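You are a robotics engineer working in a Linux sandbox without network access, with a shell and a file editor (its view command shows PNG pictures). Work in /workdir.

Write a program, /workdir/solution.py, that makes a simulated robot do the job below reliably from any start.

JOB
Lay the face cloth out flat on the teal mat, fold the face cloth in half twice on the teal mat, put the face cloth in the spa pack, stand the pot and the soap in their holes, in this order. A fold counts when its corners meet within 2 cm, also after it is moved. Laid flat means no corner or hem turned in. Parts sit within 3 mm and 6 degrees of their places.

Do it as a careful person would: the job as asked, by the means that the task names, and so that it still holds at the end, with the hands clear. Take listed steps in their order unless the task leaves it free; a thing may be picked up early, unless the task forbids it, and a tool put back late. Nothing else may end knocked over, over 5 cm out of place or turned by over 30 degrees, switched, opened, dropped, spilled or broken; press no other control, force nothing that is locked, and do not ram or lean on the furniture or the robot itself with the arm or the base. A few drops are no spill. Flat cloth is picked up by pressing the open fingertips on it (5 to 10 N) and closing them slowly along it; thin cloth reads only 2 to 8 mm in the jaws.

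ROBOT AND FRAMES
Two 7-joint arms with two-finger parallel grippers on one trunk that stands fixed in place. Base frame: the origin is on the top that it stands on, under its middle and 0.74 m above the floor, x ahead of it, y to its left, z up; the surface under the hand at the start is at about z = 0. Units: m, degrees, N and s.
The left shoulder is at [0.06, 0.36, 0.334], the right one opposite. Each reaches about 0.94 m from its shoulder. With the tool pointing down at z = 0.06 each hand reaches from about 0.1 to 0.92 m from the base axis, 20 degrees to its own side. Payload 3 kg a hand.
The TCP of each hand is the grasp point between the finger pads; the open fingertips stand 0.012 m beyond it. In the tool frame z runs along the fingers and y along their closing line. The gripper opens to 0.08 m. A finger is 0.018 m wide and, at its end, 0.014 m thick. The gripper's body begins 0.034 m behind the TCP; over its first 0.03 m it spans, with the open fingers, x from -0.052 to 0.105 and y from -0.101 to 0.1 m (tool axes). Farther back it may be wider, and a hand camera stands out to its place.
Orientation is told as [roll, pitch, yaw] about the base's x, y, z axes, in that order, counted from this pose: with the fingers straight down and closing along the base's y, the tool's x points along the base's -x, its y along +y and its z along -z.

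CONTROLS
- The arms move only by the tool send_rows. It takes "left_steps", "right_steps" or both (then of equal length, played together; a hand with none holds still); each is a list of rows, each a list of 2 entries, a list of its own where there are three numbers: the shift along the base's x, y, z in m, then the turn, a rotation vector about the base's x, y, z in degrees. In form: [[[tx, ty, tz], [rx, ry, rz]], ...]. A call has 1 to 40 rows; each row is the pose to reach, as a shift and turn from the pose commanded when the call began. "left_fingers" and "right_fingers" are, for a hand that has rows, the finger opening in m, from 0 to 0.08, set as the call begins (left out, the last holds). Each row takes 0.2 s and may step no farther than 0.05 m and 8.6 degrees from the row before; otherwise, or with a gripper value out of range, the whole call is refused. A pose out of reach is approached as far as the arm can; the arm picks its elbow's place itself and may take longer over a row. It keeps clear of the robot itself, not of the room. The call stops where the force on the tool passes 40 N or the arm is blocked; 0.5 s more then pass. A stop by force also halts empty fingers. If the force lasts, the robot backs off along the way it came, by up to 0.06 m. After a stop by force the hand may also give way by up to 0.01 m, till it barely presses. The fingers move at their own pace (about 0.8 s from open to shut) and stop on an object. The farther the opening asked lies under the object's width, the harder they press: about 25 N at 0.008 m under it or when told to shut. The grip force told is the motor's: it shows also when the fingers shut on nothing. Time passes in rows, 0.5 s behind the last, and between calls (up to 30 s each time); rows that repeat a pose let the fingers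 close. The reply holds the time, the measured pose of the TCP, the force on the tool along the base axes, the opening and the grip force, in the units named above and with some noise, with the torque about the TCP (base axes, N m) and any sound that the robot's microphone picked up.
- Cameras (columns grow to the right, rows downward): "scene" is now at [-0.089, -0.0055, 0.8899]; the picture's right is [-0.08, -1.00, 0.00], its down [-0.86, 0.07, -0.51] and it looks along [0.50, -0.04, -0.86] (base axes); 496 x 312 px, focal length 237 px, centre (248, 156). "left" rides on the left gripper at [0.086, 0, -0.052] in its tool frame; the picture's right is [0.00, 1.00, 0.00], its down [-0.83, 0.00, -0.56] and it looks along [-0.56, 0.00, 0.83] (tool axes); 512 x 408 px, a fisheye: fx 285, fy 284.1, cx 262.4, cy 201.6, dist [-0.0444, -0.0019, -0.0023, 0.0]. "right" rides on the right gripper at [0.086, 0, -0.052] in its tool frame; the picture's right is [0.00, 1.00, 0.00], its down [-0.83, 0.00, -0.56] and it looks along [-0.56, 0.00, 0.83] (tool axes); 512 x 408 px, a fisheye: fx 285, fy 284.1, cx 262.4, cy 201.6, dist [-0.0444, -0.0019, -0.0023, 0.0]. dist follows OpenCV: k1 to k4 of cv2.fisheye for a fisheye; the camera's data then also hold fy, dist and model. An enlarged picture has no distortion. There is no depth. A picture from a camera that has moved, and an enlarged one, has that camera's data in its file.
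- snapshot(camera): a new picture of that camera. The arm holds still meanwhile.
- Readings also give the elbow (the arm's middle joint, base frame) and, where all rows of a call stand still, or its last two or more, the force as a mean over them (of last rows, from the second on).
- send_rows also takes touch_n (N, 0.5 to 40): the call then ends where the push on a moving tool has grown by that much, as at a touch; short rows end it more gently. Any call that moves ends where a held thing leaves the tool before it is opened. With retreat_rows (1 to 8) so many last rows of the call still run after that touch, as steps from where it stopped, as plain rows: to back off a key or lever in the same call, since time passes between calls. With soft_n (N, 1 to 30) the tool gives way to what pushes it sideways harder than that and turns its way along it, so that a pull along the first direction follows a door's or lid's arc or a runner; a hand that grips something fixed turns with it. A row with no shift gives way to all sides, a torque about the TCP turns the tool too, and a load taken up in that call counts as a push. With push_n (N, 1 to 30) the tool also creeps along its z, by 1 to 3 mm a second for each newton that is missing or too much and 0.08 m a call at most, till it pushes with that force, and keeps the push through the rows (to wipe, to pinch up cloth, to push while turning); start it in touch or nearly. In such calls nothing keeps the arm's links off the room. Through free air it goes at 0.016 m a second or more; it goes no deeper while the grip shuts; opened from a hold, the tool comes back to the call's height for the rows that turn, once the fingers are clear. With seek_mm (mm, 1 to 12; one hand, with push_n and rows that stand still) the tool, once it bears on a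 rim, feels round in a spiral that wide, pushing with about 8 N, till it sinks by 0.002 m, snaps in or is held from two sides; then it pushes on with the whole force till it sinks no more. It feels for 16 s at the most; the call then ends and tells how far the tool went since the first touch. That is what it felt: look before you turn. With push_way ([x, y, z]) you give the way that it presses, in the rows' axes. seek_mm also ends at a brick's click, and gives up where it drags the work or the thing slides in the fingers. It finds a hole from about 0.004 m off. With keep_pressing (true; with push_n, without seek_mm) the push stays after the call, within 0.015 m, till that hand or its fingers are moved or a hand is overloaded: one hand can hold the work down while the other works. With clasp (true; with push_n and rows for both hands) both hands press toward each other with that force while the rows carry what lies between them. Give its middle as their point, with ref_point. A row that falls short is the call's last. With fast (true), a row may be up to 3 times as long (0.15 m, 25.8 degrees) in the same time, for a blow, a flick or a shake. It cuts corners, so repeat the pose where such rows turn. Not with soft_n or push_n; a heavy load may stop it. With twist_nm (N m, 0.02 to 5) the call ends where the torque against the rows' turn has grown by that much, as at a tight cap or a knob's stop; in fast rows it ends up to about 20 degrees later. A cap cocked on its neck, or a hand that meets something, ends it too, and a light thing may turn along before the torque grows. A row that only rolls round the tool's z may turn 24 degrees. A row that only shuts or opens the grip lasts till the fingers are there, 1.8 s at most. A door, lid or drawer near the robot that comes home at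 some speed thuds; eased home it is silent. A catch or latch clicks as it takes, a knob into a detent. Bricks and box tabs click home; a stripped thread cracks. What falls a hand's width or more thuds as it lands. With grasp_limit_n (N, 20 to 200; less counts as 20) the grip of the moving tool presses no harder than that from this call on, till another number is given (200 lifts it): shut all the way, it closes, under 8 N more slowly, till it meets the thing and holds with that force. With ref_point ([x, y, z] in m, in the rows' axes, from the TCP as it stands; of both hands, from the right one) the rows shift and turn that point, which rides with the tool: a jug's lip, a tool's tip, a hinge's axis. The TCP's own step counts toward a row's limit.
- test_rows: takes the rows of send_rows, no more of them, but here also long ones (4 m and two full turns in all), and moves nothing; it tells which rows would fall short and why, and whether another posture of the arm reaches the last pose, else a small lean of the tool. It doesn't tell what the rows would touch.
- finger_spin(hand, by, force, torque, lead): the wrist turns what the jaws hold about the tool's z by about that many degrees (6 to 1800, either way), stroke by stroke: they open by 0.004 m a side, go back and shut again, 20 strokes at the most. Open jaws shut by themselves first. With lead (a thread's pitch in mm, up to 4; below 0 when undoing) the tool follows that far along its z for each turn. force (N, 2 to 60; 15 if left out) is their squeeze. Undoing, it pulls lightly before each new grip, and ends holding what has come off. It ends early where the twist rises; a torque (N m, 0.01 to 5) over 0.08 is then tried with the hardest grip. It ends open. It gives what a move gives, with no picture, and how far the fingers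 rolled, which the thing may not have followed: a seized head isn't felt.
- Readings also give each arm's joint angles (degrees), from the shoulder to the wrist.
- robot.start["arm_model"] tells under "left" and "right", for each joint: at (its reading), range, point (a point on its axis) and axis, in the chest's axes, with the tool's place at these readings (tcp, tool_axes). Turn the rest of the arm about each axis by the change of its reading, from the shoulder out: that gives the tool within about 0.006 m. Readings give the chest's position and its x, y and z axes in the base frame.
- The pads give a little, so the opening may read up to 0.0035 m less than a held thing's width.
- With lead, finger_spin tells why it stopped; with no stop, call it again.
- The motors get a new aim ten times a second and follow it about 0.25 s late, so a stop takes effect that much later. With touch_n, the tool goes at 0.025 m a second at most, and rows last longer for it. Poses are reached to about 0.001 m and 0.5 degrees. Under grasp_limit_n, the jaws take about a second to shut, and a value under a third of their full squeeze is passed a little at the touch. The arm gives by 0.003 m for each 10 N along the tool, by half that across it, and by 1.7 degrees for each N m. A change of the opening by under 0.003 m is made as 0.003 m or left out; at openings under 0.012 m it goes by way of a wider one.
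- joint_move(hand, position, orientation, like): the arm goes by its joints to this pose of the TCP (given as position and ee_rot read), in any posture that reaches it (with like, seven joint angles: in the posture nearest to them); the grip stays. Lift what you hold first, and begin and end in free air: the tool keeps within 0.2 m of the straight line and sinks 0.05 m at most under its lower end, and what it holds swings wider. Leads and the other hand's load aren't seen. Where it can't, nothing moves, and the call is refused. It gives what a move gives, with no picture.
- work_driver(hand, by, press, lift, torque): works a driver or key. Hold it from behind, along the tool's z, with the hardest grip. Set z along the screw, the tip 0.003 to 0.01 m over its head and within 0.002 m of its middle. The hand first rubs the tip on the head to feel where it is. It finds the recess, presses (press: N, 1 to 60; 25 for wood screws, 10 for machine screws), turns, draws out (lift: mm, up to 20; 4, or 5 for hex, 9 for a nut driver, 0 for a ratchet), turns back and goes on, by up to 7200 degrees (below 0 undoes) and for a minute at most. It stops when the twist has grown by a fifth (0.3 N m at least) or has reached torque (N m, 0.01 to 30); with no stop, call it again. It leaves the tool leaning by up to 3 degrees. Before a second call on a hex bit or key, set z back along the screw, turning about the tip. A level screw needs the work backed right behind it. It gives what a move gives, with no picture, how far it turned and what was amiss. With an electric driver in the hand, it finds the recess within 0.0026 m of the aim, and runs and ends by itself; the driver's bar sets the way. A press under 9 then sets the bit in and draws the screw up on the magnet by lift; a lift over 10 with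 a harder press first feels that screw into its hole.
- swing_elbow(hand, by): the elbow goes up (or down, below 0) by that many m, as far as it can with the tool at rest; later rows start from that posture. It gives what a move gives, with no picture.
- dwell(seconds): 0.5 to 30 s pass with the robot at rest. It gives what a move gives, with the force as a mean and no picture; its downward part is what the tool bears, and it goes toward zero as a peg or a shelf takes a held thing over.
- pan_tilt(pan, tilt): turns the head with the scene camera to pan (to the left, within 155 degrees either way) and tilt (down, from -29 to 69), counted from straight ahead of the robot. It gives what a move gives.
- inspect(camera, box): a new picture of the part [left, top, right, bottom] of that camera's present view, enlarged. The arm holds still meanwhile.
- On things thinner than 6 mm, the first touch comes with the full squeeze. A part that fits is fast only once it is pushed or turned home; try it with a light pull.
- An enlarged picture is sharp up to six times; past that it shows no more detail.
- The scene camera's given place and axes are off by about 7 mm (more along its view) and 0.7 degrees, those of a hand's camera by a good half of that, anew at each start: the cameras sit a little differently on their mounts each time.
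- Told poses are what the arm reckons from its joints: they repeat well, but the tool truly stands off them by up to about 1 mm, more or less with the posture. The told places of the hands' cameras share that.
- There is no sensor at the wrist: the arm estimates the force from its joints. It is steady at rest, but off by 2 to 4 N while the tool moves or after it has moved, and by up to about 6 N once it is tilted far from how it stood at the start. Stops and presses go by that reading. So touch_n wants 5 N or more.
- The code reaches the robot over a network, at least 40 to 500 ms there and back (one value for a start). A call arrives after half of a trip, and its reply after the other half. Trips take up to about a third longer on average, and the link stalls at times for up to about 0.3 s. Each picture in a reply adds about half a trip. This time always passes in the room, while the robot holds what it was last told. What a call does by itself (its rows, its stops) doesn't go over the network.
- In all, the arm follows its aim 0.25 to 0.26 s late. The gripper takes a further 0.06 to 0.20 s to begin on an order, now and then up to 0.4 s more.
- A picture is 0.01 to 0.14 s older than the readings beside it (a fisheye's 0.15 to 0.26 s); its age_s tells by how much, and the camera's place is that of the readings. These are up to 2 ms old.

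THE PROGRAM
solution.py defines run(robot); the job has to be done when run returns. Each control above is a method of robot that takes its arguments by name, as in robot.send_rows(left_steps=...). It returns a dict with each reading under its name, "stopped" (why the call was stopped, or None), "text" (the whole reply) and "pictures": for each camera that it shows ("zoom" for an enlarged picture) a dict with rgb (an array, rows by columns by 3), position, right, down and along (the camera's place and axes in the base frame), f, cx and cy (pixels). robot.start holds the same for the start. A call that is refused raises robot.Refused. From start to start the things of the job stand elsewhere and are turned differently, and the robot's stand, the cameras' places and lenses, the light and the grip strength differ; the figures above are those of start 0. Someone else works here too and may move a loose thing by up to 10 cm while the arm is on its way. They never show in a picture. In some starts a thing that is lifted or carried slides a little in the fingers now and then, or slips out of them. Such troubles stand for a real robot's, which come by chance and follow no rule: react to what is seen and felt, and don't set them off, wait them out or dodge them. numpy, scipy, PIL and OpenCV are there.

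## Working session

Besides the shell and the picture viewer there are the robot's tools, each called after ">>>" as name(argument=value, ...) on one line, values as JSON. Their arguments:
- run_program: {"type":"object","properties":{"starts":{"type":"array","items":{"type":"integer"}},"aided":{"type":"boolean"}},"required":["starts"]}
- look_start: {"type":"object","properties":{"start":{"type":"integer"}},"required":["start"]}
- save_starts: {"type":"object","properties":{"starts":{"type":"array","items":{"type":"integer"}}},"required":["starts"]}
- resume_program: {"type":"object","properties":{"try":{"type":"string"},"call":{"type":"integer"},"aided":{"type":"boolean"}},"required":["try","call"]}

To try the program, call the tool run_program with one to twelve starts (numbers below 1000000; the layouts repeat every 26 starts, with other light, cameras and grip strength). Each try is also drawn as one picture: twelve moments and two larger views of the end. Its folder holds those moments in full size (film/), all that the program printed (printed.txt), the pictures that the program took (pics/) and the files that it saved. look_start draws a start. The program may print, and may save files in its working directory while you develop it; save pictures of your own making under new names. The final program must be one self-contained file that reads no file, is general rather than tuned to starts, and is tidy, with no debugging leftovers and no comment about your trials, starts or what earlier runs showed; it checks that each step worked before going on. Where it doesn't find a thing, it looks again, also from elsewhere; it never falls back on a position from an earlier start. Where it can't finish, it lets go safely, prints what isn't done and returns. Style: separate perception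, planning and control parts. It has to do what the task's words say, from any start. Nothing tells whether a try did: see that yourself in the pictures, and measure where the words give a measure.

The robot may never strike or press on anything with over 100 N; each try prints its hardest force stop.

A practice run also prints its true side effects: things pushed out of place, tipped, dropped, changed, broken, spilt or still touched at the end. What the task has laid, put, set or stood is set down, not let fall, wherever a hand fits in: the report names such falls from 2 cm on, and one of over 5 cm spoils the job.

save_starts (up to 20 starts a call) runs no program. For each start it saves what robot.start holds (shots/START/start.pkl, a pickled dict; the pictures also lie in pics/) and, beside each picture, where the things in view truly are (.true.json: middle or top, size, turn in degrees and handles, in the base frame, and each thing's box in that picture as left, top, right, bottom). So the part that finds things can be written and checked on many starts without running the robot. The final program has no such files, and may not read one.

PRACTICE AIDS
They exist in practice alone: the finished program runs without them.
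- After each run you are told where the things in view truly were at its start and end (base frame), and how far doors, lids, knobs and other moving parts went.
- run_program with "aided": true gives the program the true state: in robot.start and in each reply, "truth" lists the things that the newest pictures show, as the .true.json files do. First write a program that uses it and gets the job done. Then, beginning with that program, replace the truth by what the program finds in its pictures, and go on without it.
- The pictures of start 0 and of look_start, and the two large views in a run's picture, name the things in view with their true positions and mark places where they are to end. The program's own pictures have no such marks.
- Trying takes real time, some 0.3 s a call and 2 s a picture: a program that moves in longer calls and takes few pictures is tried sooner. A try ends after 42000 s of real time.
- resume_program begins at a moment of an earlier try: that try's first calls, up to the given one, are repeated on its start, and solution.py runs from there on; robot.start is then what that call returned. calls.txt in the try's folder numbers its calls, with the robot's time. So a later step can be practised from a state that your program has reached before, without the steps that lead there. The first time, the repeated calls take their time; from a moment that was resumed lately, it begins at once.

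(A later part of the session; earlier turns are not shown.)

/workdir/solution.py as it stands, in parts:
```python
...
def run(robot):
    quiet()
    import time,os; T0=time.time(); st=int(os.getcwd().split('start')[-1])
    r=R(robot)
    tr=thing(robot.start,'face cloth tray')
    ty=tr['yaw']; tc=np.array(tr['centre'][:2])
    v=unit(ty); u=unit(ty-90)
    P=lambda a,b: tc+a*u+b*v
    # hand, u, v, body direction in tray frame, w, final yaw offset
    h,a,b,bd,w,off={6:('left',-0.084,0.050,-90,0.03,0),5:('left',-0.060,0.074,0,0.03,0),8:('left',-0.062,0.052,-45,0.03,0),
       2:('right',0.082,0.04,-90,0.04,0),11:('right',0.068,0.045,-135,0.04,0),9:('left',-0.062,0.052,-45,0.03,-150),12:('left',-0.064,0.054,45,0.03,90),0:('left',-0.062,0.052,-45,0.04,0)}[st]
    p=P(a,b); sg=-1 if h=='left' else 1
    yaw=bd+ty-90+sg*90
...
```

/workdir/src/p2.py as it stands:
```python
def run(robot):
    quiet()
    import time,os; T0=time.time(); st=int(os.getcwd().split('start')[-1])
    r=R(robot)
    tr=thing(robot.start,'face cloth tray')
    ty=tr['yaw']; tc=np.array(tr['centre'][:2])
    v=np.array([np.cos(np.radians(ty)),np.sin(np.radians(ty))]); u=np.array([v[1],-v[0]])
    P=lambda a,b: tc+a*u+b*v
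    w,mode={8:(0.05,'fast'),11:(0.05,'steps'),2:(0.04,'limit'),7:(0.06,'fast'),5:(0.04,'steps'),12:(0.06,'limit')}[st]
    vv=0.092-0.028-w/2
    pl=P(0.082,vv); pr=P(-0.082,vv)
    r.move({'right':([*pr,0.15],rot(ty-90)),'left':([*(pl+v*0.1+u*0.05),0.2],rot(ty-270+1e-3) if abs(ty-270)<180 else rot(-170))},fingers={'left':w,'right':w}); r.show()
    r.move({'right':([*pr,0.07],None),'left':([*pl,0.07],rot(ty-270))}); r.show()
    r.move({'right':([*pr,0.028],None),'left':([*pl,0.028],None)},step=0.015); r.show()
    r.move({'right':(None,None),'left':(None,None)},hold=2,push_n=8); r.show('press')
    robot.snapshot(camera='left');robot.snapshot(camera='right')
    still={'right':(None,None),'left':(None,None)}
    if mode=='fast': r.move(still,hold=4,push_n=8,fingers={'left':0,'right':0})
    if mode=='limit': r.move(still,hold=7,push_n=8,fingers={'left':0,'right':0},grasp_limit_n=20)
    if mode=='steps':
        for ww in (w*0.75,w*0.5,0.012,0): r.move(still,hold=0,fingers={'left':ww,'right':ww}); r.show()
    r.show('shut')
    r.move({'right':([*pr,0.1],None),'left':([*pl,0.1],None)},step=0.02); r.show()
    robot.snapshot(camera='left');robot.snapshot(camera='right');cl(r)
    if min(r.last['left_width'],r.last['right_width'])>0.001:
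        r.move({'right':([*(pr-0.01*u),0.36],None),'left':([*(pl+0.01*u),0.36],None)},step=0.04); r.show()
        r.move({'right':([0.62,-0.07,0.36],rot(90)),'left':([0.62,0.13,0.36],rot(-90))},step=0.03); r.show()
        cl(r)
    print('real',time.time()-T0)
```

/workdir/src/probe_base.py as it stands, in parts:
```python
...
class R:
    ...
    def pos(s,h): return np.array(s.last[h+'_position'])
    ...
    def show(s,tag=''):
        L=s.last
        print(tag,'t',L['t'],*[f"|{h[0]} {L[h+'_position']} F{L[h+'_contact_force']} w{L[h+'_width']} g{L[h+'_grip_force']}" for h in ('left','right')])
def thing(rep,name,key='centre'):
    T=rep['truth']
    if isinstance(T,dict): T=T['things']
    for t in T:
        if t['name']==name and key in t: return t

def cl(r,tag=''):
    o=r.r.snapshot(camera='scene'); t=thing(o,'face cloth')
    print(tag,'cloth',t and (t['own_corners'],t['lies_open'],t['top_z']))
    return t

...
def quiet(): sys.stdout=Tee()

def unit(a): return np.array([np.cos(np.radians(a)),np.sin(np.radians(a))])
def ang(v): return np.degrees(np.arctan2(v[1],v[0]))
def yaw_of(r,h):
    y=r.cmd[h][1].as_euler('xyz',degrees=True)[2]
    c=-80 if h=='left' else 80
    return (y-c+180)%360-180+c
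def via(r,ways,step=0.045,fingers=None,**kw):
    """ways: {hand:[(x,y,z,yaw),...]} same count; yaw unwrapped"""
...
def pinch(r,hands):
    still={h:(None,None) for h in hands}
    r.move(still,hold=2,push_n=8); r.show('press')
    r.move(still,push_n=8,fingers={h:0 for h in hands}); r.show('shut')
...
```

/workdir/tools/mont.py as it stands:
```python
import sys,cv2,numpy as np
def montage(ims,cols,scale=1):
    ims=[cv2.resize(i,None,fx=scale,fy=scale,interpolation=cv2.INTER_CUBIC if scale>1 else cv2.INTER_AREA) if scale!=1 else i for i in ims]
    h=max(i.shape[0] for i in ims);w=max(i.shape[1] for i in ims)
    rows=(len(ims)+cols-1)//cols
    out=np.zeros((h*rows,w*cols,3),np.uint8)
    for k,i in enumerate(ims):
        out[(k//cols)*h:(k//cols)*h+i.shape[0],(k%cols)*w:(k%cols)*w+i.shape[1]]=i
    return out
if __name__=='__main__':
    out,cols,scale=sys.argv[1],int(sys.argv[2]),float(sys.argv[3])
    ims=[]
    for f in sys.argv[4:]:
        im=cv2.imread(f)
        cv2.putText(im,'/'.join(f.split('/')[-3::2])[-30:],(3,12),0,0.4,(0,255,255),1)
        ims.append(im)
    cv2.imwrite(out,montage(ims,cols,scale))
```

```bash
cd /workdir; for d in runs/011*; do echo == $d; grep -E "TXT|shut|real|cloth" $d/log.txt | cut -c1-170; done; python3 tools/mont.py view/m.png 4 0.9 $(for d in runs/011*; do ls $d/pics/*zoom.png; done)
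```

```text
== runs/011_start0
shut t 10.7 |l [0.2632, -0.306, 0.0229] F[-1.2, -1.9, 7.4] w0.0044 g25.0 |r [0.5497, -0.4999, 0.2998] F[0.4, 0.8, 0.5] w0.0801 g0.0
   TXT left hand out of reach, approached as far as the arm can: row 9 (row 9: the arm would meet the other arm; short by 0.037 m and 0.0 degrees)
 cloth ([[0.25, -0.281, 0.186], [0.281, -0.285, 0.08], [0.307, -0.282, 0.181], [0.293, -0.247, 0.376]], 0.15, 0.428)
 cloth ([[0.453, -0.081, 0.026], [0.579, 0.008, 0.003], [0.484, 0.048, 0.004], [0.246, 0.0, 0.006]], 0.46, 0.042)
 cloth ([[0.454, -0.081, 0.026], [0.579, 0.008, 0.003], [0.483, 0.048, 0.004], [0.243, 0.003, 0.005]], 0.46, 0.043)
real 368.4490964412689
== runs/011_start11
shut t 7.8 |l [0.5495, 0.5, 0.2998] F[-1.0, -1.2, 0.2] w0.0799 g0.0 |r [0.5138, -0.2029, 0.0247] F[-2.4, 0.3, 6.5] w0.0037 g40.1
 cloth ([[0.587, 0.027, 0.076], [0.569, 0.064, 0.24], [0.623, 0.055, 0.443], [0.652, -0.005, 0.177]], 0.11, 0.467)
 cloth ([[0.633, 0.018, 0.003], [0.422, 0.106, 0.003], [0.28, 0.058, 0.007], [0.552, 0.027, 0.017]], 0.42, 0.03)
 cloth ([[0.633, 0.018, 0.003], [0.422, 0.106, 0.003], [0.289, 0.062, 0.004], [0.552, 0.027, 0.017]], 0.42, 0.03)
real 391.28344774246216
== runs/011_start12
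shut t 16.1 |l [0.329, -0.1689, 0.02] F[-0.8, 1.4, 11.3] w0.0049 g11.8 |r [0.55, -0.4989, 0.3004] F[0.8, 1.2, 0.7] w0.0799 g0.0
 cloth ([[0.618, -0.003, 0.213], [0.679, 0.04, 0.112], [0.654, 0.017, 0.227], [0.597, 0.037, 0.42]], 0.16, 0.464)
 cloth ([[0.453, -0.034, 0.003], [0.635, 0.057, 0.004], [0.516, 0.017, 0.003], [0.239, 0.042, 0.004]], 0.63, 0.03)
 cloth ([[0.453, -0.034, 0.003], [0.635, 0.057, 0.004], [0.516, 0.017, 0.003], [0.239, 0.041, 0.003]], 0.63, 0.03)
real 430.0033435821533
== runs/011_start2
shut t 6.6 |l [0.55, 0.5002, 0.3002] F[1.6, -0.9, -1.9] w0.0801 g0.0 |r [0.5075, -0.276, 0.0249] F[-1.0, -0.2, 5.9] w0.0046 g26.5
 cloth ([[0.699, -0.006, 0.081], [0.668, 0.067, 0.221], [0.636, 0.038, 0.436], [0.615, 0.053, 0.198]], 0.13, 0.469)
 cloth ([[0.632, -0.074, 0.003], [0.512, 0.072, 0.003], [0.293, 0.031, 0.014], [0.51, 0.022, 0.003]], 0.43, 0.052)
 cloth ([[0.632, -0.074, 0.003], [0.513, 0.072, 0.003], [0.265, 0.034, 0.018], [0.51, 0.022, 0.003]], 0.44, 0.052)
real 351.5153548717499
== runs/011_start5
shut t 15.3 |l [0.3121, -0.2342, 0.0197] F[-1.0, -1.6, 8.2] w0.0057 g5.1 |r [0.5503, -0.499, 0.3002] F[0.4, 0.9, -0.7] w0.0799 g0.0
 cloth ([[0.664, -0.045, 0.211], [0.698, 0.009, 0.106], [0.637, 0.035, 0.219], [0.619, 0.024, 0.42]], 0.14, 0.466)
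 cloth ([[0.439, -0.095, 0.003], [0.597, 0.023, 0.005], [0.498, 0.021, 0.02], [0.25, 0.004, 0.005]], 0.42, 0.033)
 cloth ([[0.439, -0.095, 0.003], [0.597, 0.023, 0.005], [0.499, 0.021, 0.02], [0.244, -0.004, 0.004]], 0.43, 0.036)
real 391.74250507354736
== runs/011_start6
shut t 13.4 |l [0.1931, -0.2748, 0.0203] F[-0.5, 1.2, 9.1] w0.0043 g22.6 |r [0.5499, -0.4999, 0.3002] F[1.1, 2.0, -1.0] w0.08 g0.0
 cloth ([[0.567, -0.061, 0.238], [0.674, 0.084, 0.092], [0.599, -0.015, 0.206], [0.636, 0.001, 0.425]], 0.16, 0.464)
 cloth ([[0.371, -0.033, 0.003], [0.628, 0.092, 0.003], [0.43, -0.012, 0.003], [0.301, 0.002, 0.003]], 0.48, 0.032)
 cloth ([[0.371, -0.034, 0.003], [0.628, 0.092, 0.003], [0.43, -0.012, 0.003], [0.301, 0.002, 0.003]], 0.49, 0.037)
real 408.83308815956116
== runs/011_start8
shut t 14.1 |l [0.3562, -0.2582, 0.0221] F[-0.8, -0.5, 8.1] w0.0038 g13.2 |r [0.5499, -0.4999, 0.3001] F[-1.9, -0.1, -0.6] w0.08 g0.0
 cloth ([[0.614, -0.063, 0.216], [0.72, 0.031, 0.105], [0.581, 0.048, 0.216], [0.61, 0.02, 0.404]], 0.18, 0.461)
 cloth ([[0.464, -0.064, 0.003], [0.619, 0.027, 0.004], [0.427, -0.001, 0.003], [0.317, 0.033, 0.003]], 0.46, 0.043)
 cloth ([[0.464, -0.064, 0.003], [0.619, 0.027, 0.004], [0.426, -0.002, 0.003], [0.32, 0.032, 0.003]], 0.46, 0.042)
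real 417.9304037094116
== runs/011_start9
shut t 10.6 |l [0.2694, -0.2061, 0.0237] F[0.4, 0.9, 6.7] w0.0033 g32.5 |r [0.5498, -0.4988, 0.3] F[1.0, -0.7, 0.4] w0.0799 g0.0
 cloth ([[0.614, 0.06, 0.215], [0.622, 0.053, 0.102], [0.711, 0.021, 0.22], [0.663, 0.043, 0.408]], 0.15, 0.462)
 cloth ([[0.417, 0.044, 0.003], [0.486, 0.053, 0.004], [0.512, 0.015, 0.029], [0.326, 0.046, 0.022]], 0.45, 0.033)
 cloth ([[0.417, 0.044, 0.003], [0.486, 0.053, 0.004], [0.51, 0.031, 0.039], [0.335, 0.048, 0.016]], 0.46, 0.039)
real 390.9500768184662
```

View /workdir/view/m.png

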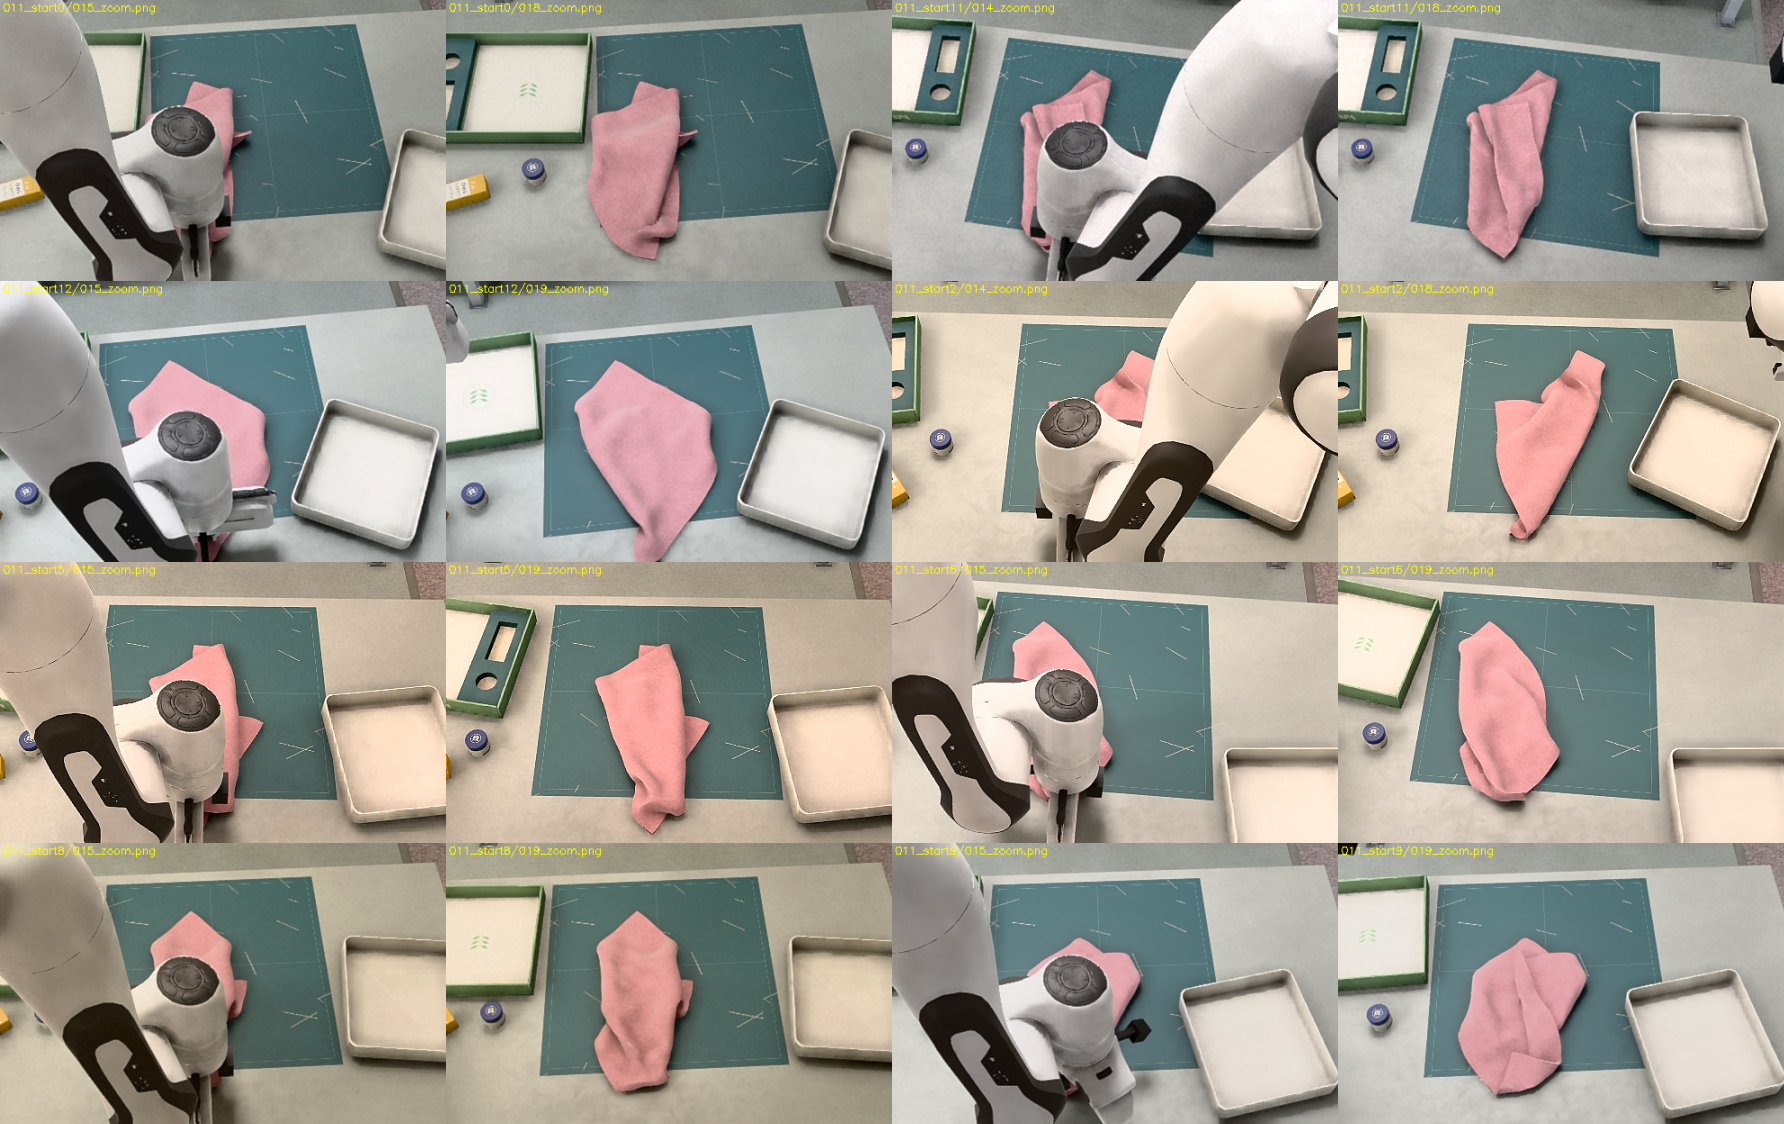

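```bash
cd /workdir; cat > src/p5.py <<'E'
SH={'left':np.array([0.06,0.36]),'right':np.array([0.06,-0.36])}
def truth(r):
    t=thing(r.last,'face cloth')
    if t is None:
        t=thing(r.r.snapshot(camera='scene'),'face cloth')
    return np.array(t['own_corners']),t
def rep(r,tag):
    c,t=truth(r); print(tag,'t',r.last['t'],'cloth',t['own_corners'],t['lies_open'],t['top_z']); return c,t
def here(r,h,dz=0): return (*r.cmd[h][0][:2],r.cmd[h][0][2]+dz,yaw_of(r,h))
def look(r,yc,tag):
    via(r,{'left':[(*here(r,'left')[:2],0.1,yaw_of(r,'left')),(0.5,yc+0.14,0.29,-90)],'right':[(*here(r,'right')[:2],0.1,yaw_of(r,'right')),(0.5,yc-0.14,0.29,90)]})
    r.r.snapshot(camera='left'); r.last=dict(r.last,truth=r.r.snapshot(camera='right')['truth'])
    return rep(r,tag)
def pinch_edge(r,a,b,cen,w,side=0.016,over=0.012,z=0.017):
    a=a[:2];b=b[:2]
    if a[1]<b[1]-0.05 or (abs(a[1]-b[1])<=0.05 and a[0]>b[0]): a,b=b,a   # a: left hand
    e=(a-b)/np.linalg.norm(a-b); n=np.array([e[1],-e[0]])
    if n@(cen[:2]-a)<0: n=-n
    th=ang(e); th=th if th>-90 else th+360
    pl=a-e*side+n*(over+w/2); pr=b+e*side+n*(over+w/2)
    via(r,{'left':[(*pl,0.07,th-180),(*pl,0.035,th-180),(*pl,z,th-180)],'right':[(*pr,0.07,th),(*pr,0.035,th),(*pr,z,th)]},fingers={'left':w,'right':w}); r.show('down')
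    pinch(r,['left','right'])
    return pl,pr,th,n
def pair(c,sep,th,z):
    e=unit(th); return (*(np.array(c)+e*sep/2),z,th-180),(*(np.array(c)-e*sep/2),z,th)
def go(r,L,**kw): return via(r,{'left':[x[0] for x in L],'right':[x[1] for x in L]},**kw)
def lay(r,d,yc,sep,zrel):
    xe=0.5+d*0.105
    go(r,[pair((xe-d*0.31,yc),sep,90,0.33)])
    go(r,[pair((xe-d*0.30,yc),sep,90,0.29),pair((xe-d*0.04,yc),sep,90,0.045),pair((xe,yc),sep,90,zrel)],step=0.035); r.show('laid'); rep(r,'held')
    go(r,[pair((xe,yc),sep,90,zrel)],fingers={'left':0.05,'right':0.05})
def run(robot):
    quiet()
    import time,os; T0=time.time(); st=int(os.getcwd().split('start')[-1])
    r=R(robot)
    tr=thing(robot.start,'face cloth tray') or {1:dict(centre=[0.292,-0.28],yaw=99),10:dict(centre=[0.337,-0.283],yaw=54)}[st]
    my=thing(robot.start,'teal mat','top')['top'][1]; yc=my+0.015
    ty=tr['yaw']; tc=np.array(tr['centre'][:2])
    v=unit(ty); u=unit(ty-90)
    P=lambda a,b: tc+a*u+b*v
    top=max(P(a,b)[1] for a in(-.1,.1) for b in(-.09,.09))
    need=top-(yc-0.175)
    via(r,{'right':[(0.58,-0.48,0.28,20)],'left':[(0.45,0.1,0.25,-60)]})
    if need>0.005:
        yaw=ty-180; p=P(0,0.095+0.009+0.015); dv=np.array([0.3,-1.0]) if ty<90 else -v/v[1]
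        q=p-0.015*v; g=q+dv*need
        via(r,{'left':[(*p,0.08,yaw),(*p,0.028,yaw)]},fingers={'left':0.08})
        via(r,{'left':[(*q,0.028,yaw),(*g,0.028,yaw),(*(g+0.015*v),0.028,yaw),(*(g+0.015*v),0.1,yaw)]},step=0.02); r.show('pushed')
        t2=thing(robot.snapshot(camera='left'),'face cloth tray'); print('tray',tr,'need',need,'->',t2)
        ty=t2['yaw']; tc=np.array(t2['centre'][:2]); v=unit(ty); u=unit(ty-90)
    p=P(-0.084,0.050); yaw=ty-90
    if yaw>30: yaw-=180
    yaw=ty-90
    via(r,{'left':[(*p,0.12,yaw),(*p,0.06,yaw),(*p,0.026,yaw)]},fingers={'left':0.03}); r.show()
    pinch(r,['left'])
    pc=P(0.082,0.04); d=(pc-SH['right']); d/=np.linalg.norm(d); nl=np.array([-d[1],d[0]])
    pull=max(0.06,0.19-(p-SH['right'])@nl); q=p+nl*pull
    via(r,{'left':[(*p,0.07,yaw),(*q,0.10,yaw-20)]},step=0.03); r.show('pulled %.3f'%pull)
    c,t=rep(r,'pulled')
    C=c[2][:2]; cu,cv=(C-tc)@u,(C-tc)@v
    pc=P(min(cu-0.018,0.083),min(cv-0.022,0.045)); yr=ty+90
    via(r,{'right':[(*(pc+u*0.03),0.16,yr)]},fingers={'right':0.04}); robot.snapshot(camera='right')
    via(r,{'right':[(*pc,0.07,yr),(*pc,0.028,yr)]},step=0.03); r.show()
    pinch(r,['right'])
    via(r,{'right':[(*pc,0.10,yr)]},step=0.03); r.show(); rep(r,'two')
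    if min(r.last['left_width'],r.last['right_width'])<0.001: print('FAIL grasp'); return
    a,b=r.cmd['left'][0][:2],r.cmd['right'][0][:2]; sep=np.linalg.norm(a-b); th=ang(a-b)%360; m=(a+b)/2
    m2=m+np.array([0.03,0.04])
    go(r,[pair(m2,sep,th-15,0.22),pair(m2+[0.02,0.04],sep,max(90,th-35),0.34),pair((0.36,yc),sep,90,0.34)]); r.show('up')
    go(r,[pair((0.36,yc),0.29,90,0.34)],touch_n=6,step=0.005); r.show('stretch'); rep(r,'stretched')
    sep=np.linalg.norm(r.pos('left')-r.pos('right'))-0.004
    lay(r,1,yc,sep,0.03)
    c,t=look(r,yc,'lay1')
    for k in range(2):
        if t['lies_open']>0.97: break
        i,j=[(0,1),(2,3)][k]
        pl,pr,th,n=pinch_edge(r,c[i],c[j],np.array(t['centre']),0.03)
        sep=np.linalg.norm(pl-pr); m=(pl+pr)/2; d=-1 if n[0]>0 else 1
        go(r,[pair(m,sep,th,0.06),pair(m+n*0.15,sep,th,0.25),pair((0.5-d*0.2,yc),sep,90,0.33)]); r.show('up'); rep(r,'hang')
        lay(r,d,yc,sep,[0.022,0.03][st%2])
        c,t=look(r,yc,'lay%d'%(k+2))
    if t['lies_open']<0.9: print('FAIL flat'); return
    # fold 1: left edge onto right edge
    o=np.argsort(-c[:,1]); cen=np.array(t['centre'][:2])
    w=[0.03,0.025,0.035][st%3]
    pl,pr,th,n=pinch_edge(r,c[o[0]],c[o[1]],cen,w)
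    sep=np.linalg.norm(pl-pr); m=(pl+pr)/2
    tgt=(c[o[2]][:2]+c[o[3]][:2])/2; e=tgt-n*(w+0.005)
    D=np.linalg.norm(e-m); H=0.11
    L=[pair(m+(e-m)*f,sep,th,z) for f,z in[(0.03,0.04),(0.25,0.09),(0.5,H),(0.75,0.09),(0.95,0.05),(1,0.032)]]
    go(r,L,step=0.025); r.show('folded'); rep(r,'held'); print('target',c[o[2]],c[o[3]])
    robot.snapshot(camera='left')
    go(r,[L[-1]],fingers={'left':0.05,'right':0.05})
    c,t=look(r,yc,'fold1')
    print('real',time.time()-T0)
E
cat src/probe_base.py src/p5.py > solution.py; python3 -c "import ast;ast.parse(open('solution.py').read())"
```

```text
(no output)
```

>>> run_program(starts=[0,2,3,4,5,6,7,8,9,11,12], aided=true)

```text
start 0: the program ran to its end; ended at 77 s after 41 calls; force stops 0; side effects: none; picture: runs/012_start0/film.png
truly, at the start (base frame, m): face cloth middle [0.298, -0.378, 0.018], its own corners [[0.174, -0.421, 0.016], [0.349, -0.494, 0.007], [0.415, -0.358, 0.007], [0.242, -0.256, 0.011]], 40% lying open; teal mat top [0.5, -0.11, 0.0], turned 90.0 degrees; spa pack top [0.576, 0.206, 0.004], turned 85.0 degrees; spa pack middle [0.579, 0.244, 0.018], turned 85.0 degrees; night cream pot middle [0.403, 0.186, 0.016], turned 102.0 degrees; boxed soap middle [0.375, 0.302, 0.014], turned 14.0 degrees; face cloth tray middle [0.3, -0.377, 0.02], turned 67.0 degrees
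truly, at the end (base frame, m): face cloth middle [0.509, -0.144, 0.006], its own corners [[0.343, -0.159, 0.012], [0.358, -0.233, 0.003], [0.658, -0.247, 0.003], [0.632, -0.205, 0.014]], 63% lying open; teal mat top [0.5, -0.11, 0.0], turned 90.0 degrees; spa pack top [0.576, 0.206, 0.004], turned 85.0 degrees; spa pack middle [0.579, 0.244, 0.018], turned 85.0 degrees; night cream pot middle [0.403, 0.186, 0.016], turned 102.0 degrees; boxed soap middle [0.375, 0.302, 0.014], turned 14.0 degrees; face cloth tray middle [0.298, -0.385, 0.02], turned 67.0 degrees

start 2: the program ran to its end; ended at 84 s after 41 calls; force stops 0; side effects: none; picture: runs/012_start2/film.png
truly, at the start (base frame, m): face cloth middle [0.415, -0.277, 0.018], its own corners [[0.288, -0.312, 0.016], [0.457, -0.397, 0.007], [0.533, -0.265, 0.007], [0.367, -0.152, 0.011]], 40% lying open; teal mat top [0.5, -0.06, 0.0], turned 90.0 degrees; spa pack top [0.545, 0.489, 0.004], turned -81.0 degrees; spa pack middle [0.551, 0.451, 0.018], turned -81.0 degrees; night cream pot middle [0.418, 0.243, 0.016], turned 101.0 degrees; boxed soap middle [0.347, 0.32, 0.014], turned -52.0 degrees; face cloth tray middle [0.416, -0.276, 0.02], turned 64.0 degrees
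truly, at the end (base frame, m): face cloth middle [0.514, -0.122, 0.007], its own corners [[0.364, -0.193, 0.029], [0.361, -0.18, 0.005], [0.661, -0.178, 0.003], [0.653, -0.202, 0.005]], 51% lying open; teal mat top [0.5, -0.06, 0.0], turned 90.0 degrees; spa pack top [0.545, 0.489, 0.004], turned -81.0 degrees; spa pack middle [0.551, 0.451, 0.018], turned -81.0 degrees; night cream pot middle [0.418, 0.243, 0.016], turned 101.0 degrees; boxed soap middle [0.347, 0.32, 0.014], turned -52.0 degrees; face cloth tray middle [0.407, -0.324, 0.02], turned 63.0 degrees

start 3: the program ran to its end; ended at 109 s after 42 calls; force stops 0; side effects: spa tray was pushed out of place; picture: runs/012_start3/film.png
truly, at the start (base frame, m): face cloth middle [0.413, -0.248, 0.018], its own corners [[0.392, -0.378, 0.016], [0.54, -0.259, 0.007], [0.452, -0.136, 0.007], [0.28, -0.239, 0.011]], 40% lying open; teal mat top [0.5, -0.01, 0.0], turned 90.0 degrees; spa pack top [0.577, 0.305, 0.004], turned 87.0 degrees; spa pack middle [0.579, 0.343, 0.018], turned 87.0 degrees; night cream pot middle [0.401, 0.279, 0.016], turned 80.0 degrees; boxed soap middle [0.37, 0.351, 0.014], turned 114.0 degrees; face cloth tray middle [0.413, -0.246, 0.02], turned 129.0 degrees
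truly, at the end (base frame, m): face cloth middle [0.493, 0.01, 0.007], its own corners [[0.392, 0.18, 0.003], [0.331, -0.113, 0.005], [0.613, -0.129, 0.008], [0.561, 0.106, 0.003]], 85% lying open; teal mat top [0.5, -0.01, 0.0], turned 90.0 degrees; spa pack top [0.577, 0.305, 0.004], turned 87.0 degrees; spa pack middle [0.579, 0.343, 0.018], turned 87.0 degrees; night cream pot middle [0.401, 0.279, 0.016], turned 80.0 degrees; boxed soap middle [0.37, 0.351, 0.014], turned 114.0 degrees; face cloth tray middle [0.459, -0.299, 0.02], turned 129.0 degrees

start 4: the program ran to its end; ended at 89 s after 42 calls; force stops 0; side effects: none; picture: runs/012_start4/film.png
truly, at the start (base frame, m): face cloth middle [0.322, -0.268, 0.018], its own corners [[0.191, -0.284, 0.016], [0.346, -0.393, 0.007], [0.441, -0.274, 0.007], [0.294, -0.138, 0.011]], 40% lying open; teal mat top [0.5, -0.01, 0.0], turned 90.0 degrees; spa pack top [0.575, 0.305, 0.004], turned 89.0 degrees; spa pack middle [0.576, 0.343, 0.018], turned 89.0 degrees; night cream pot middle [0.41, 0.258, 0.016], turned 104.0 degrees; boxed soap middle [0.379, 0.374, 0.014], turned -87.0 degrees; face cloth tray middle [0.324, -0.268, 0.02], turned 55.0 degrees
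truly, at the end (base frame, m): face cloth middle [0.492, 0.005, 0.004], its own corners [[0.346, 0.162, 0.003], [0.347, -0.14, 0.003], [0.574, -0.142, 0.004], [0.573, 0.151, 0.004]], 89% lying open; teal mat top [0.5, -0.01, 0.0], turned 90.0 degrees; spa pack top [0.575, 0.305, 0.004], turned 89.0 degrees; spa pack middle [0.576, 0.343, 0.018], turned 89.0 degrees; night cream pot middle [0.41, 0.258, 0.016], turned 104.0 degrees; boxed soap middle [0.379, 0.374, 0.014], turned -87.0 degrees; face cloth tray middle [0.318, -0.284, 0.02], turned 55.0 degrees

start 5: the program ran to its end; ended at 82 s after 38 calls; force stops 0; side effects: none; picture: runs/012_start5/film.png
truly, at the start (base frame, m): face cloth middle [0.379, -0.3, 0.018], its own corners [[0.293, -0.4, 0.016], [0.481, -0.376, 0.007], [0.471, -0.225, 0.007], [0.27, -0.223, 0.011]], 39% lying open; teal mat top [0.5, -0.01, 0.0], turned 90.0 degrees; spa pack top [0.577, 0.413, 0.004], turned -99.0 degrees; spa pack middle [0.571, 0.375, 0.018], turned -99.0 degrees; night cream pot middle [0.387, 0.277, 0.016], turned 86.0 degrees; boxed soap middle [0.338, 0.359, 0.014], turned -166.0 degrees; face cloth tray middle [0.38, -0.299, 0.02], turned 97.0 degrees
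truly, at the end (base frame, m): face cloth middle [0.521, -0.078, 0.009], its own corners [[0.378, -0.079, 0.017], [0.355, -0.132, 0.003], [0.656, -0.152, 0.003], [0.675, -0.095, 0.018]], 49% lying open; teal mat top [0.5, -0.01, 0.0], turned 90.0 degrees; spa pack top [0.577, 0.413, 0.004], turned -99.0 degrees; spa pack middle [0.571, 0.375, 0.018], turned -99.0 degrees; night cream pot middle [0.387, 0.277, 0.016], turned 86.0 degrees; boxed soap middle [0.338, 0.359, 0.014], turned -166.0 degrees; face cloth tray middle [0.38, -0.299, 0.02], turned 97.0 degrees

start 6: the program ran to its end; ended at 24 s after 11 calls; force stops 0; side effects: none; picture: runs/012_start6/film.png
truly, at the start (base frame, m): face cloth middle [0.28, -0.318, 0.018], its own corners [[0.19, -0.414, 0.016], [0.379, -0.398, 0.007], [0.375, -0.247, 0.007], [0.175, -0.237, 0.011]], 40% lying open; teal mat top [0.5, -0.01, 0.0], turned 90.0 degrees; spa pack top [0.559, 0.308, 0.004], turned 80.0 degrees; spa pack middle [0.565, 0.345, 0.018], turned 80.0 degrees; night cream pot middle [0.371, 0.248, 0.016], turned 94.0 degrees; boxed soap middle [0.33, 0.356, 0.014], turned 54.0 degrees; face cloth tray middle [0.281, -0.317, 0.02], turned 95.0 degrees
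truly, at the end (base frame, m): face cloth middle [0.28, -0.318, 0.018], its own corners [[0.19, -0.414, 0.016], [0.379, -0.398, 0.007], [0.375, -0.247, 0.007], [0.175, -0.237, 0.011]], 40% lying open; teal mat top [0.5, -0.01, 0.0], turned 90.0 degrees; spa pack top [0.559, 0.308, 0.004], turned 80.0 degrees; spa pack middle [0.565, 0.345, 0.018], turned 80.0 degrees; night cream pot middle [0.371, 0.248, 0.016], turned 94.0 degrees; boxed soap middle [0.33, 0.356, 0.014], turned 54.0 degrees; face cloth tray middle [0.281, -0.317, 0.02], turned 95.0 degrees

start 7: the program ran to its end; ended at 86 s after 42 calls; force stops 0; side effects: spa tray was pushed out of place; picture: runs/012_start7/film.png
truly, at the start (base frame, m): face cloth middle [0.47, -0.232, 0.018], its own corners [[0.422, -0.355, 0.016], [0.591, -0.27, 0.007], [0.53, -0.131, 0.007], [0.341, -0.196, 0.011]], 40% lying open; teal mat top [0.5, -0.01, 0.0], turned 90.0 degrees; spa pack top [0.579, 0.299, 0.004], turned 91.0 degrees; spa pack middle [0.578, 0.337, 0.018], turned 91.0 degrees; night cream pot middle [0.414, 0.274, 0.016], turned 92.0 degrees; boxed soap middle [0.361, 0.355, 0.014], turned 111.0 degrees; face cloth tray middle [0.47, -0.231, 0.02], turned 117.0 degrees
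truly, at the end (base frame, m): face cloth middle [0.544, 0.049, 0.017], its own corners [[0.421, 0.044, 0.011], [0.466, -0.034, 0.003], [0.606, -0.106, 0.003], [0.514, 0.146, 0.017]], 33% lying open; teal mat top [0.5, -0.01, 0.0], turned 90.0 degrees; spa pack top [0.579, 0.299, 0.004], turned 91.0 degrees; spa pack middle [0.578, 0.337, 0.018], turned 91.0 degrees; night cream pot middle [0.414, 0.274, 0.016], turned 92.0 degrees; boxed soap middle [0.361, 0.355, 0.014], turned 111.0 degrees; face cloth tray middle [0.498, -0.096, 0.026], turned 90.0 degrees

start 8: the program ran to its end; ended at 81 s after 39 calls; force stops 0; side effects: none; picture: runs/012_start8/film.png
truly, at the start (base frame, m): face cloth middle [0.41, -0.317, 0.018], its own corners [[0.302, -0.393, 0.016], [0.49, -0.415, 0.007], [0.516, -0.266, 0.007], [0.322, -0.216, 0.011]], 40% lying open; teal mat top [0.5, -0.01, 0.0], turned 90.0 degrees; spa pack top [0.563, 0.307, 0.004], turned 88.0 degrees; spa pack middle [0.565, 0.345, 0.018], turned 88.0 degrees; night cream pot middle [0.408, 0.264, 0.016], turned 96.0 degrees; boxed soap middle [0.386, 0.364, 0.014], turned -144.0 degrees; face cloth tray middle [0.41, -0.316, 0.02], turned 83.0 degrees
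truly, at the end (base frame, m): face cloth middle [0.617, 0.088, 0.014], its own corners [[0.416, 0.115, 0.015], [0.656, 0.155, 0.003], [0.604, 0.02, 0.003], [0.631, 0.17, 0.003]], 39% lying open; teal mat top [0.5, -0.01, 0.0], turned 90.0 degrees; spa pack top [0.563, 0.307, 0.004], turned 88.0 degrees; spa pack middle [0.565, 0.345, 0.018], turned 88.0 degrees; night cream pot middle [0.408, 0.264, 0.016], turned 96.0 degrees; boxed soap middle [0.386, 0.364, 0.014], turned -144.0 degrees; face cloth tray middle [0.411, -0.316, 0.02], turned 83.0 degrees

start 9: the program ran to its end; ended at 80 s after 42 calls; force stops 2, the hardest at 89 N; side effects: none; picture: runs/012_start9/film.png
truly, at the start (base frame, m): face cloth middle [0.339, -0.248, 0.018], its own corners [[0.259, -0.352, 0.016], [0.445, -0.317, 0.007], [0.426, -0.167, 0.007], [0.226, -0.177, 0.011]], 40% lying open; teal mat top [0.5, -0.01, 0.0], turned 90.0 degrees; spa pack top [0.577, 0.302, 0.004], turned 93.0 degrees; spa pack middle [0.575, 0.34, 0.018], turned 93.0 degrees; night cream pot middle [0.405, 0.259, 0.016], turned 93.0 degrees; boxed soap middle [0.331, 0.392, 0.014], turned -48.0 degrees; face cloth tray middle [0.34, -0.246, 0.02], turned 101.0 degrees
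truly, at the end (base frame, m): face cloth middle [0.572, 0.1, 0.012], its own corners [[0.378, 0.154, 0.003], [0.567, 0.127, 0.003], [0.566, 0.045, 0.003], [0.647, 0.2, 0.003]], 41% lying open; teal mat top [0.5, -0.01, 0.0], turned 90.0 degrees; spa pack top [0.576, 0.305, 0.004], turned 94.0 degrees; spa pack middle [0.574, 0.343, 0.018], turned 94.0 degrees; night cream pot middle [0.405, 0.259, 0.016], turned 93.0 degrees; boxed soap middle [0.331, 0.392, 0.014], turned -48.0 degrees; face cloth tray middle [0.342, -0.274, 0.02], turned 102.0 degrees

start 11: the program ran to its end; ended at 82 s after 41 calls; force stops 0; side effects: none; picture: runs/012_start11/film.png
truly, at the start (base frame, m): face cloth middle [0.45, -0.257, 0.018], its own corners [[0.361, -0.354, 0.016], [0.55, -0.336, 0.007], [0.543, -0.184, 0.007], [0.343, -0.176, 0.011]], 40% lying open; teal mat top [0.5, -0.01, 0.0], turned 90.0 degrees; spa pack top [0.575, 0.421, 0.004], turned -86.0 degrees; spa pack middle [0.578, 0.383, 0.018], turned -86.0 degrees; night cream pot middle [0.41, 0.286, 0.016], turned 100.0 degrees; boxed soap middle [0.384, 0.374, 0.014], turned 131.0 degrees; face cloth tray middle [0.451, -0.255, 0.02], turned 96.0 degrees
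truly, at the end (base frame, m): face cloth middle [0.511, -0.073, 0.007], its own corners [[0.357, -0.155, 0.003], [0.357, -0.13, 0.003], [0.658, -0.131, 0.003], [0.65, -0.155, 0.004]], 52% lying open; teal mat top [0.5, -0.01, 0.0], turned 90.0 degrees; spa pack top [0.575, 0.421, 0.004], turned -86.0 degrees; spa pack middle [0.578, 0.383, 0.018], turned -86.0 degrees; night cream pot middle [0.41, 0.286, 0.016], turned 100.0 degrees; boxed soap middle [0.384, 0.374, 0.014], turned 131.0 degrees; face cloth tray middle [0.452, -0.266, 0.02], turned 96.0 degrees

start 12: the program ran to its end; ended at 105 s after 51 calls; force stops 0; side effects: none; picture: runs/012_start12/film.png
truly, at the start (base frame, m): face cloth middle [0.36, -0.246, 0.018], its own corners [[0.232, -0.279, 0.016], [0.4, -0.366, 0.007], [0.478, -0.236, 0.007], [0.314, -0.12, 0.011]], 40% lying open; teal mat top [0.5, -0.01, 0.0], turned 90.0 degrees; spa pack top [0.584, 0.301, 0.004], turned 94.0 degrees; spa pack middle [0.581, 0.339, 0.018], turned 94.0 degrees; night cream pot middle [0.381, 0.289, 0.016], turned 117.0 degrees; boxed soap middle [0.33, 0.363, 0.014], turned 68.0 degrees; face cloth tray middle [0.361, -0.245, 0.02], turned 63.0 degrees
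truly, at the end (base frame, m): face cloth middle [0.489, -0.065, 0.008], its own corners [[0.327, -0.147, 0.003], [0.347, -0.127, 0.003], [0.583, -0.11, 0.003], [0.625, -0.146, 0.029]], 51% lying open; teal mat top [0.5, -0.01, 0.0], turned 90.0 degrees; spa pack top [0.584, 0.301, 0.004], turned 94.0 degrees; spa pack middle [0.581, 0.339, 0.018], turned 94.0 degrees; night cream pot middle [0.381, 0.289, 0.016], turned 117.0 degrees; boxed soap middle [0.33, 0.363, 0.014], turned 68.0 degrees; face cloth tray middle [0.355, -0.282, 0.02], turned 62.0 degrees
```

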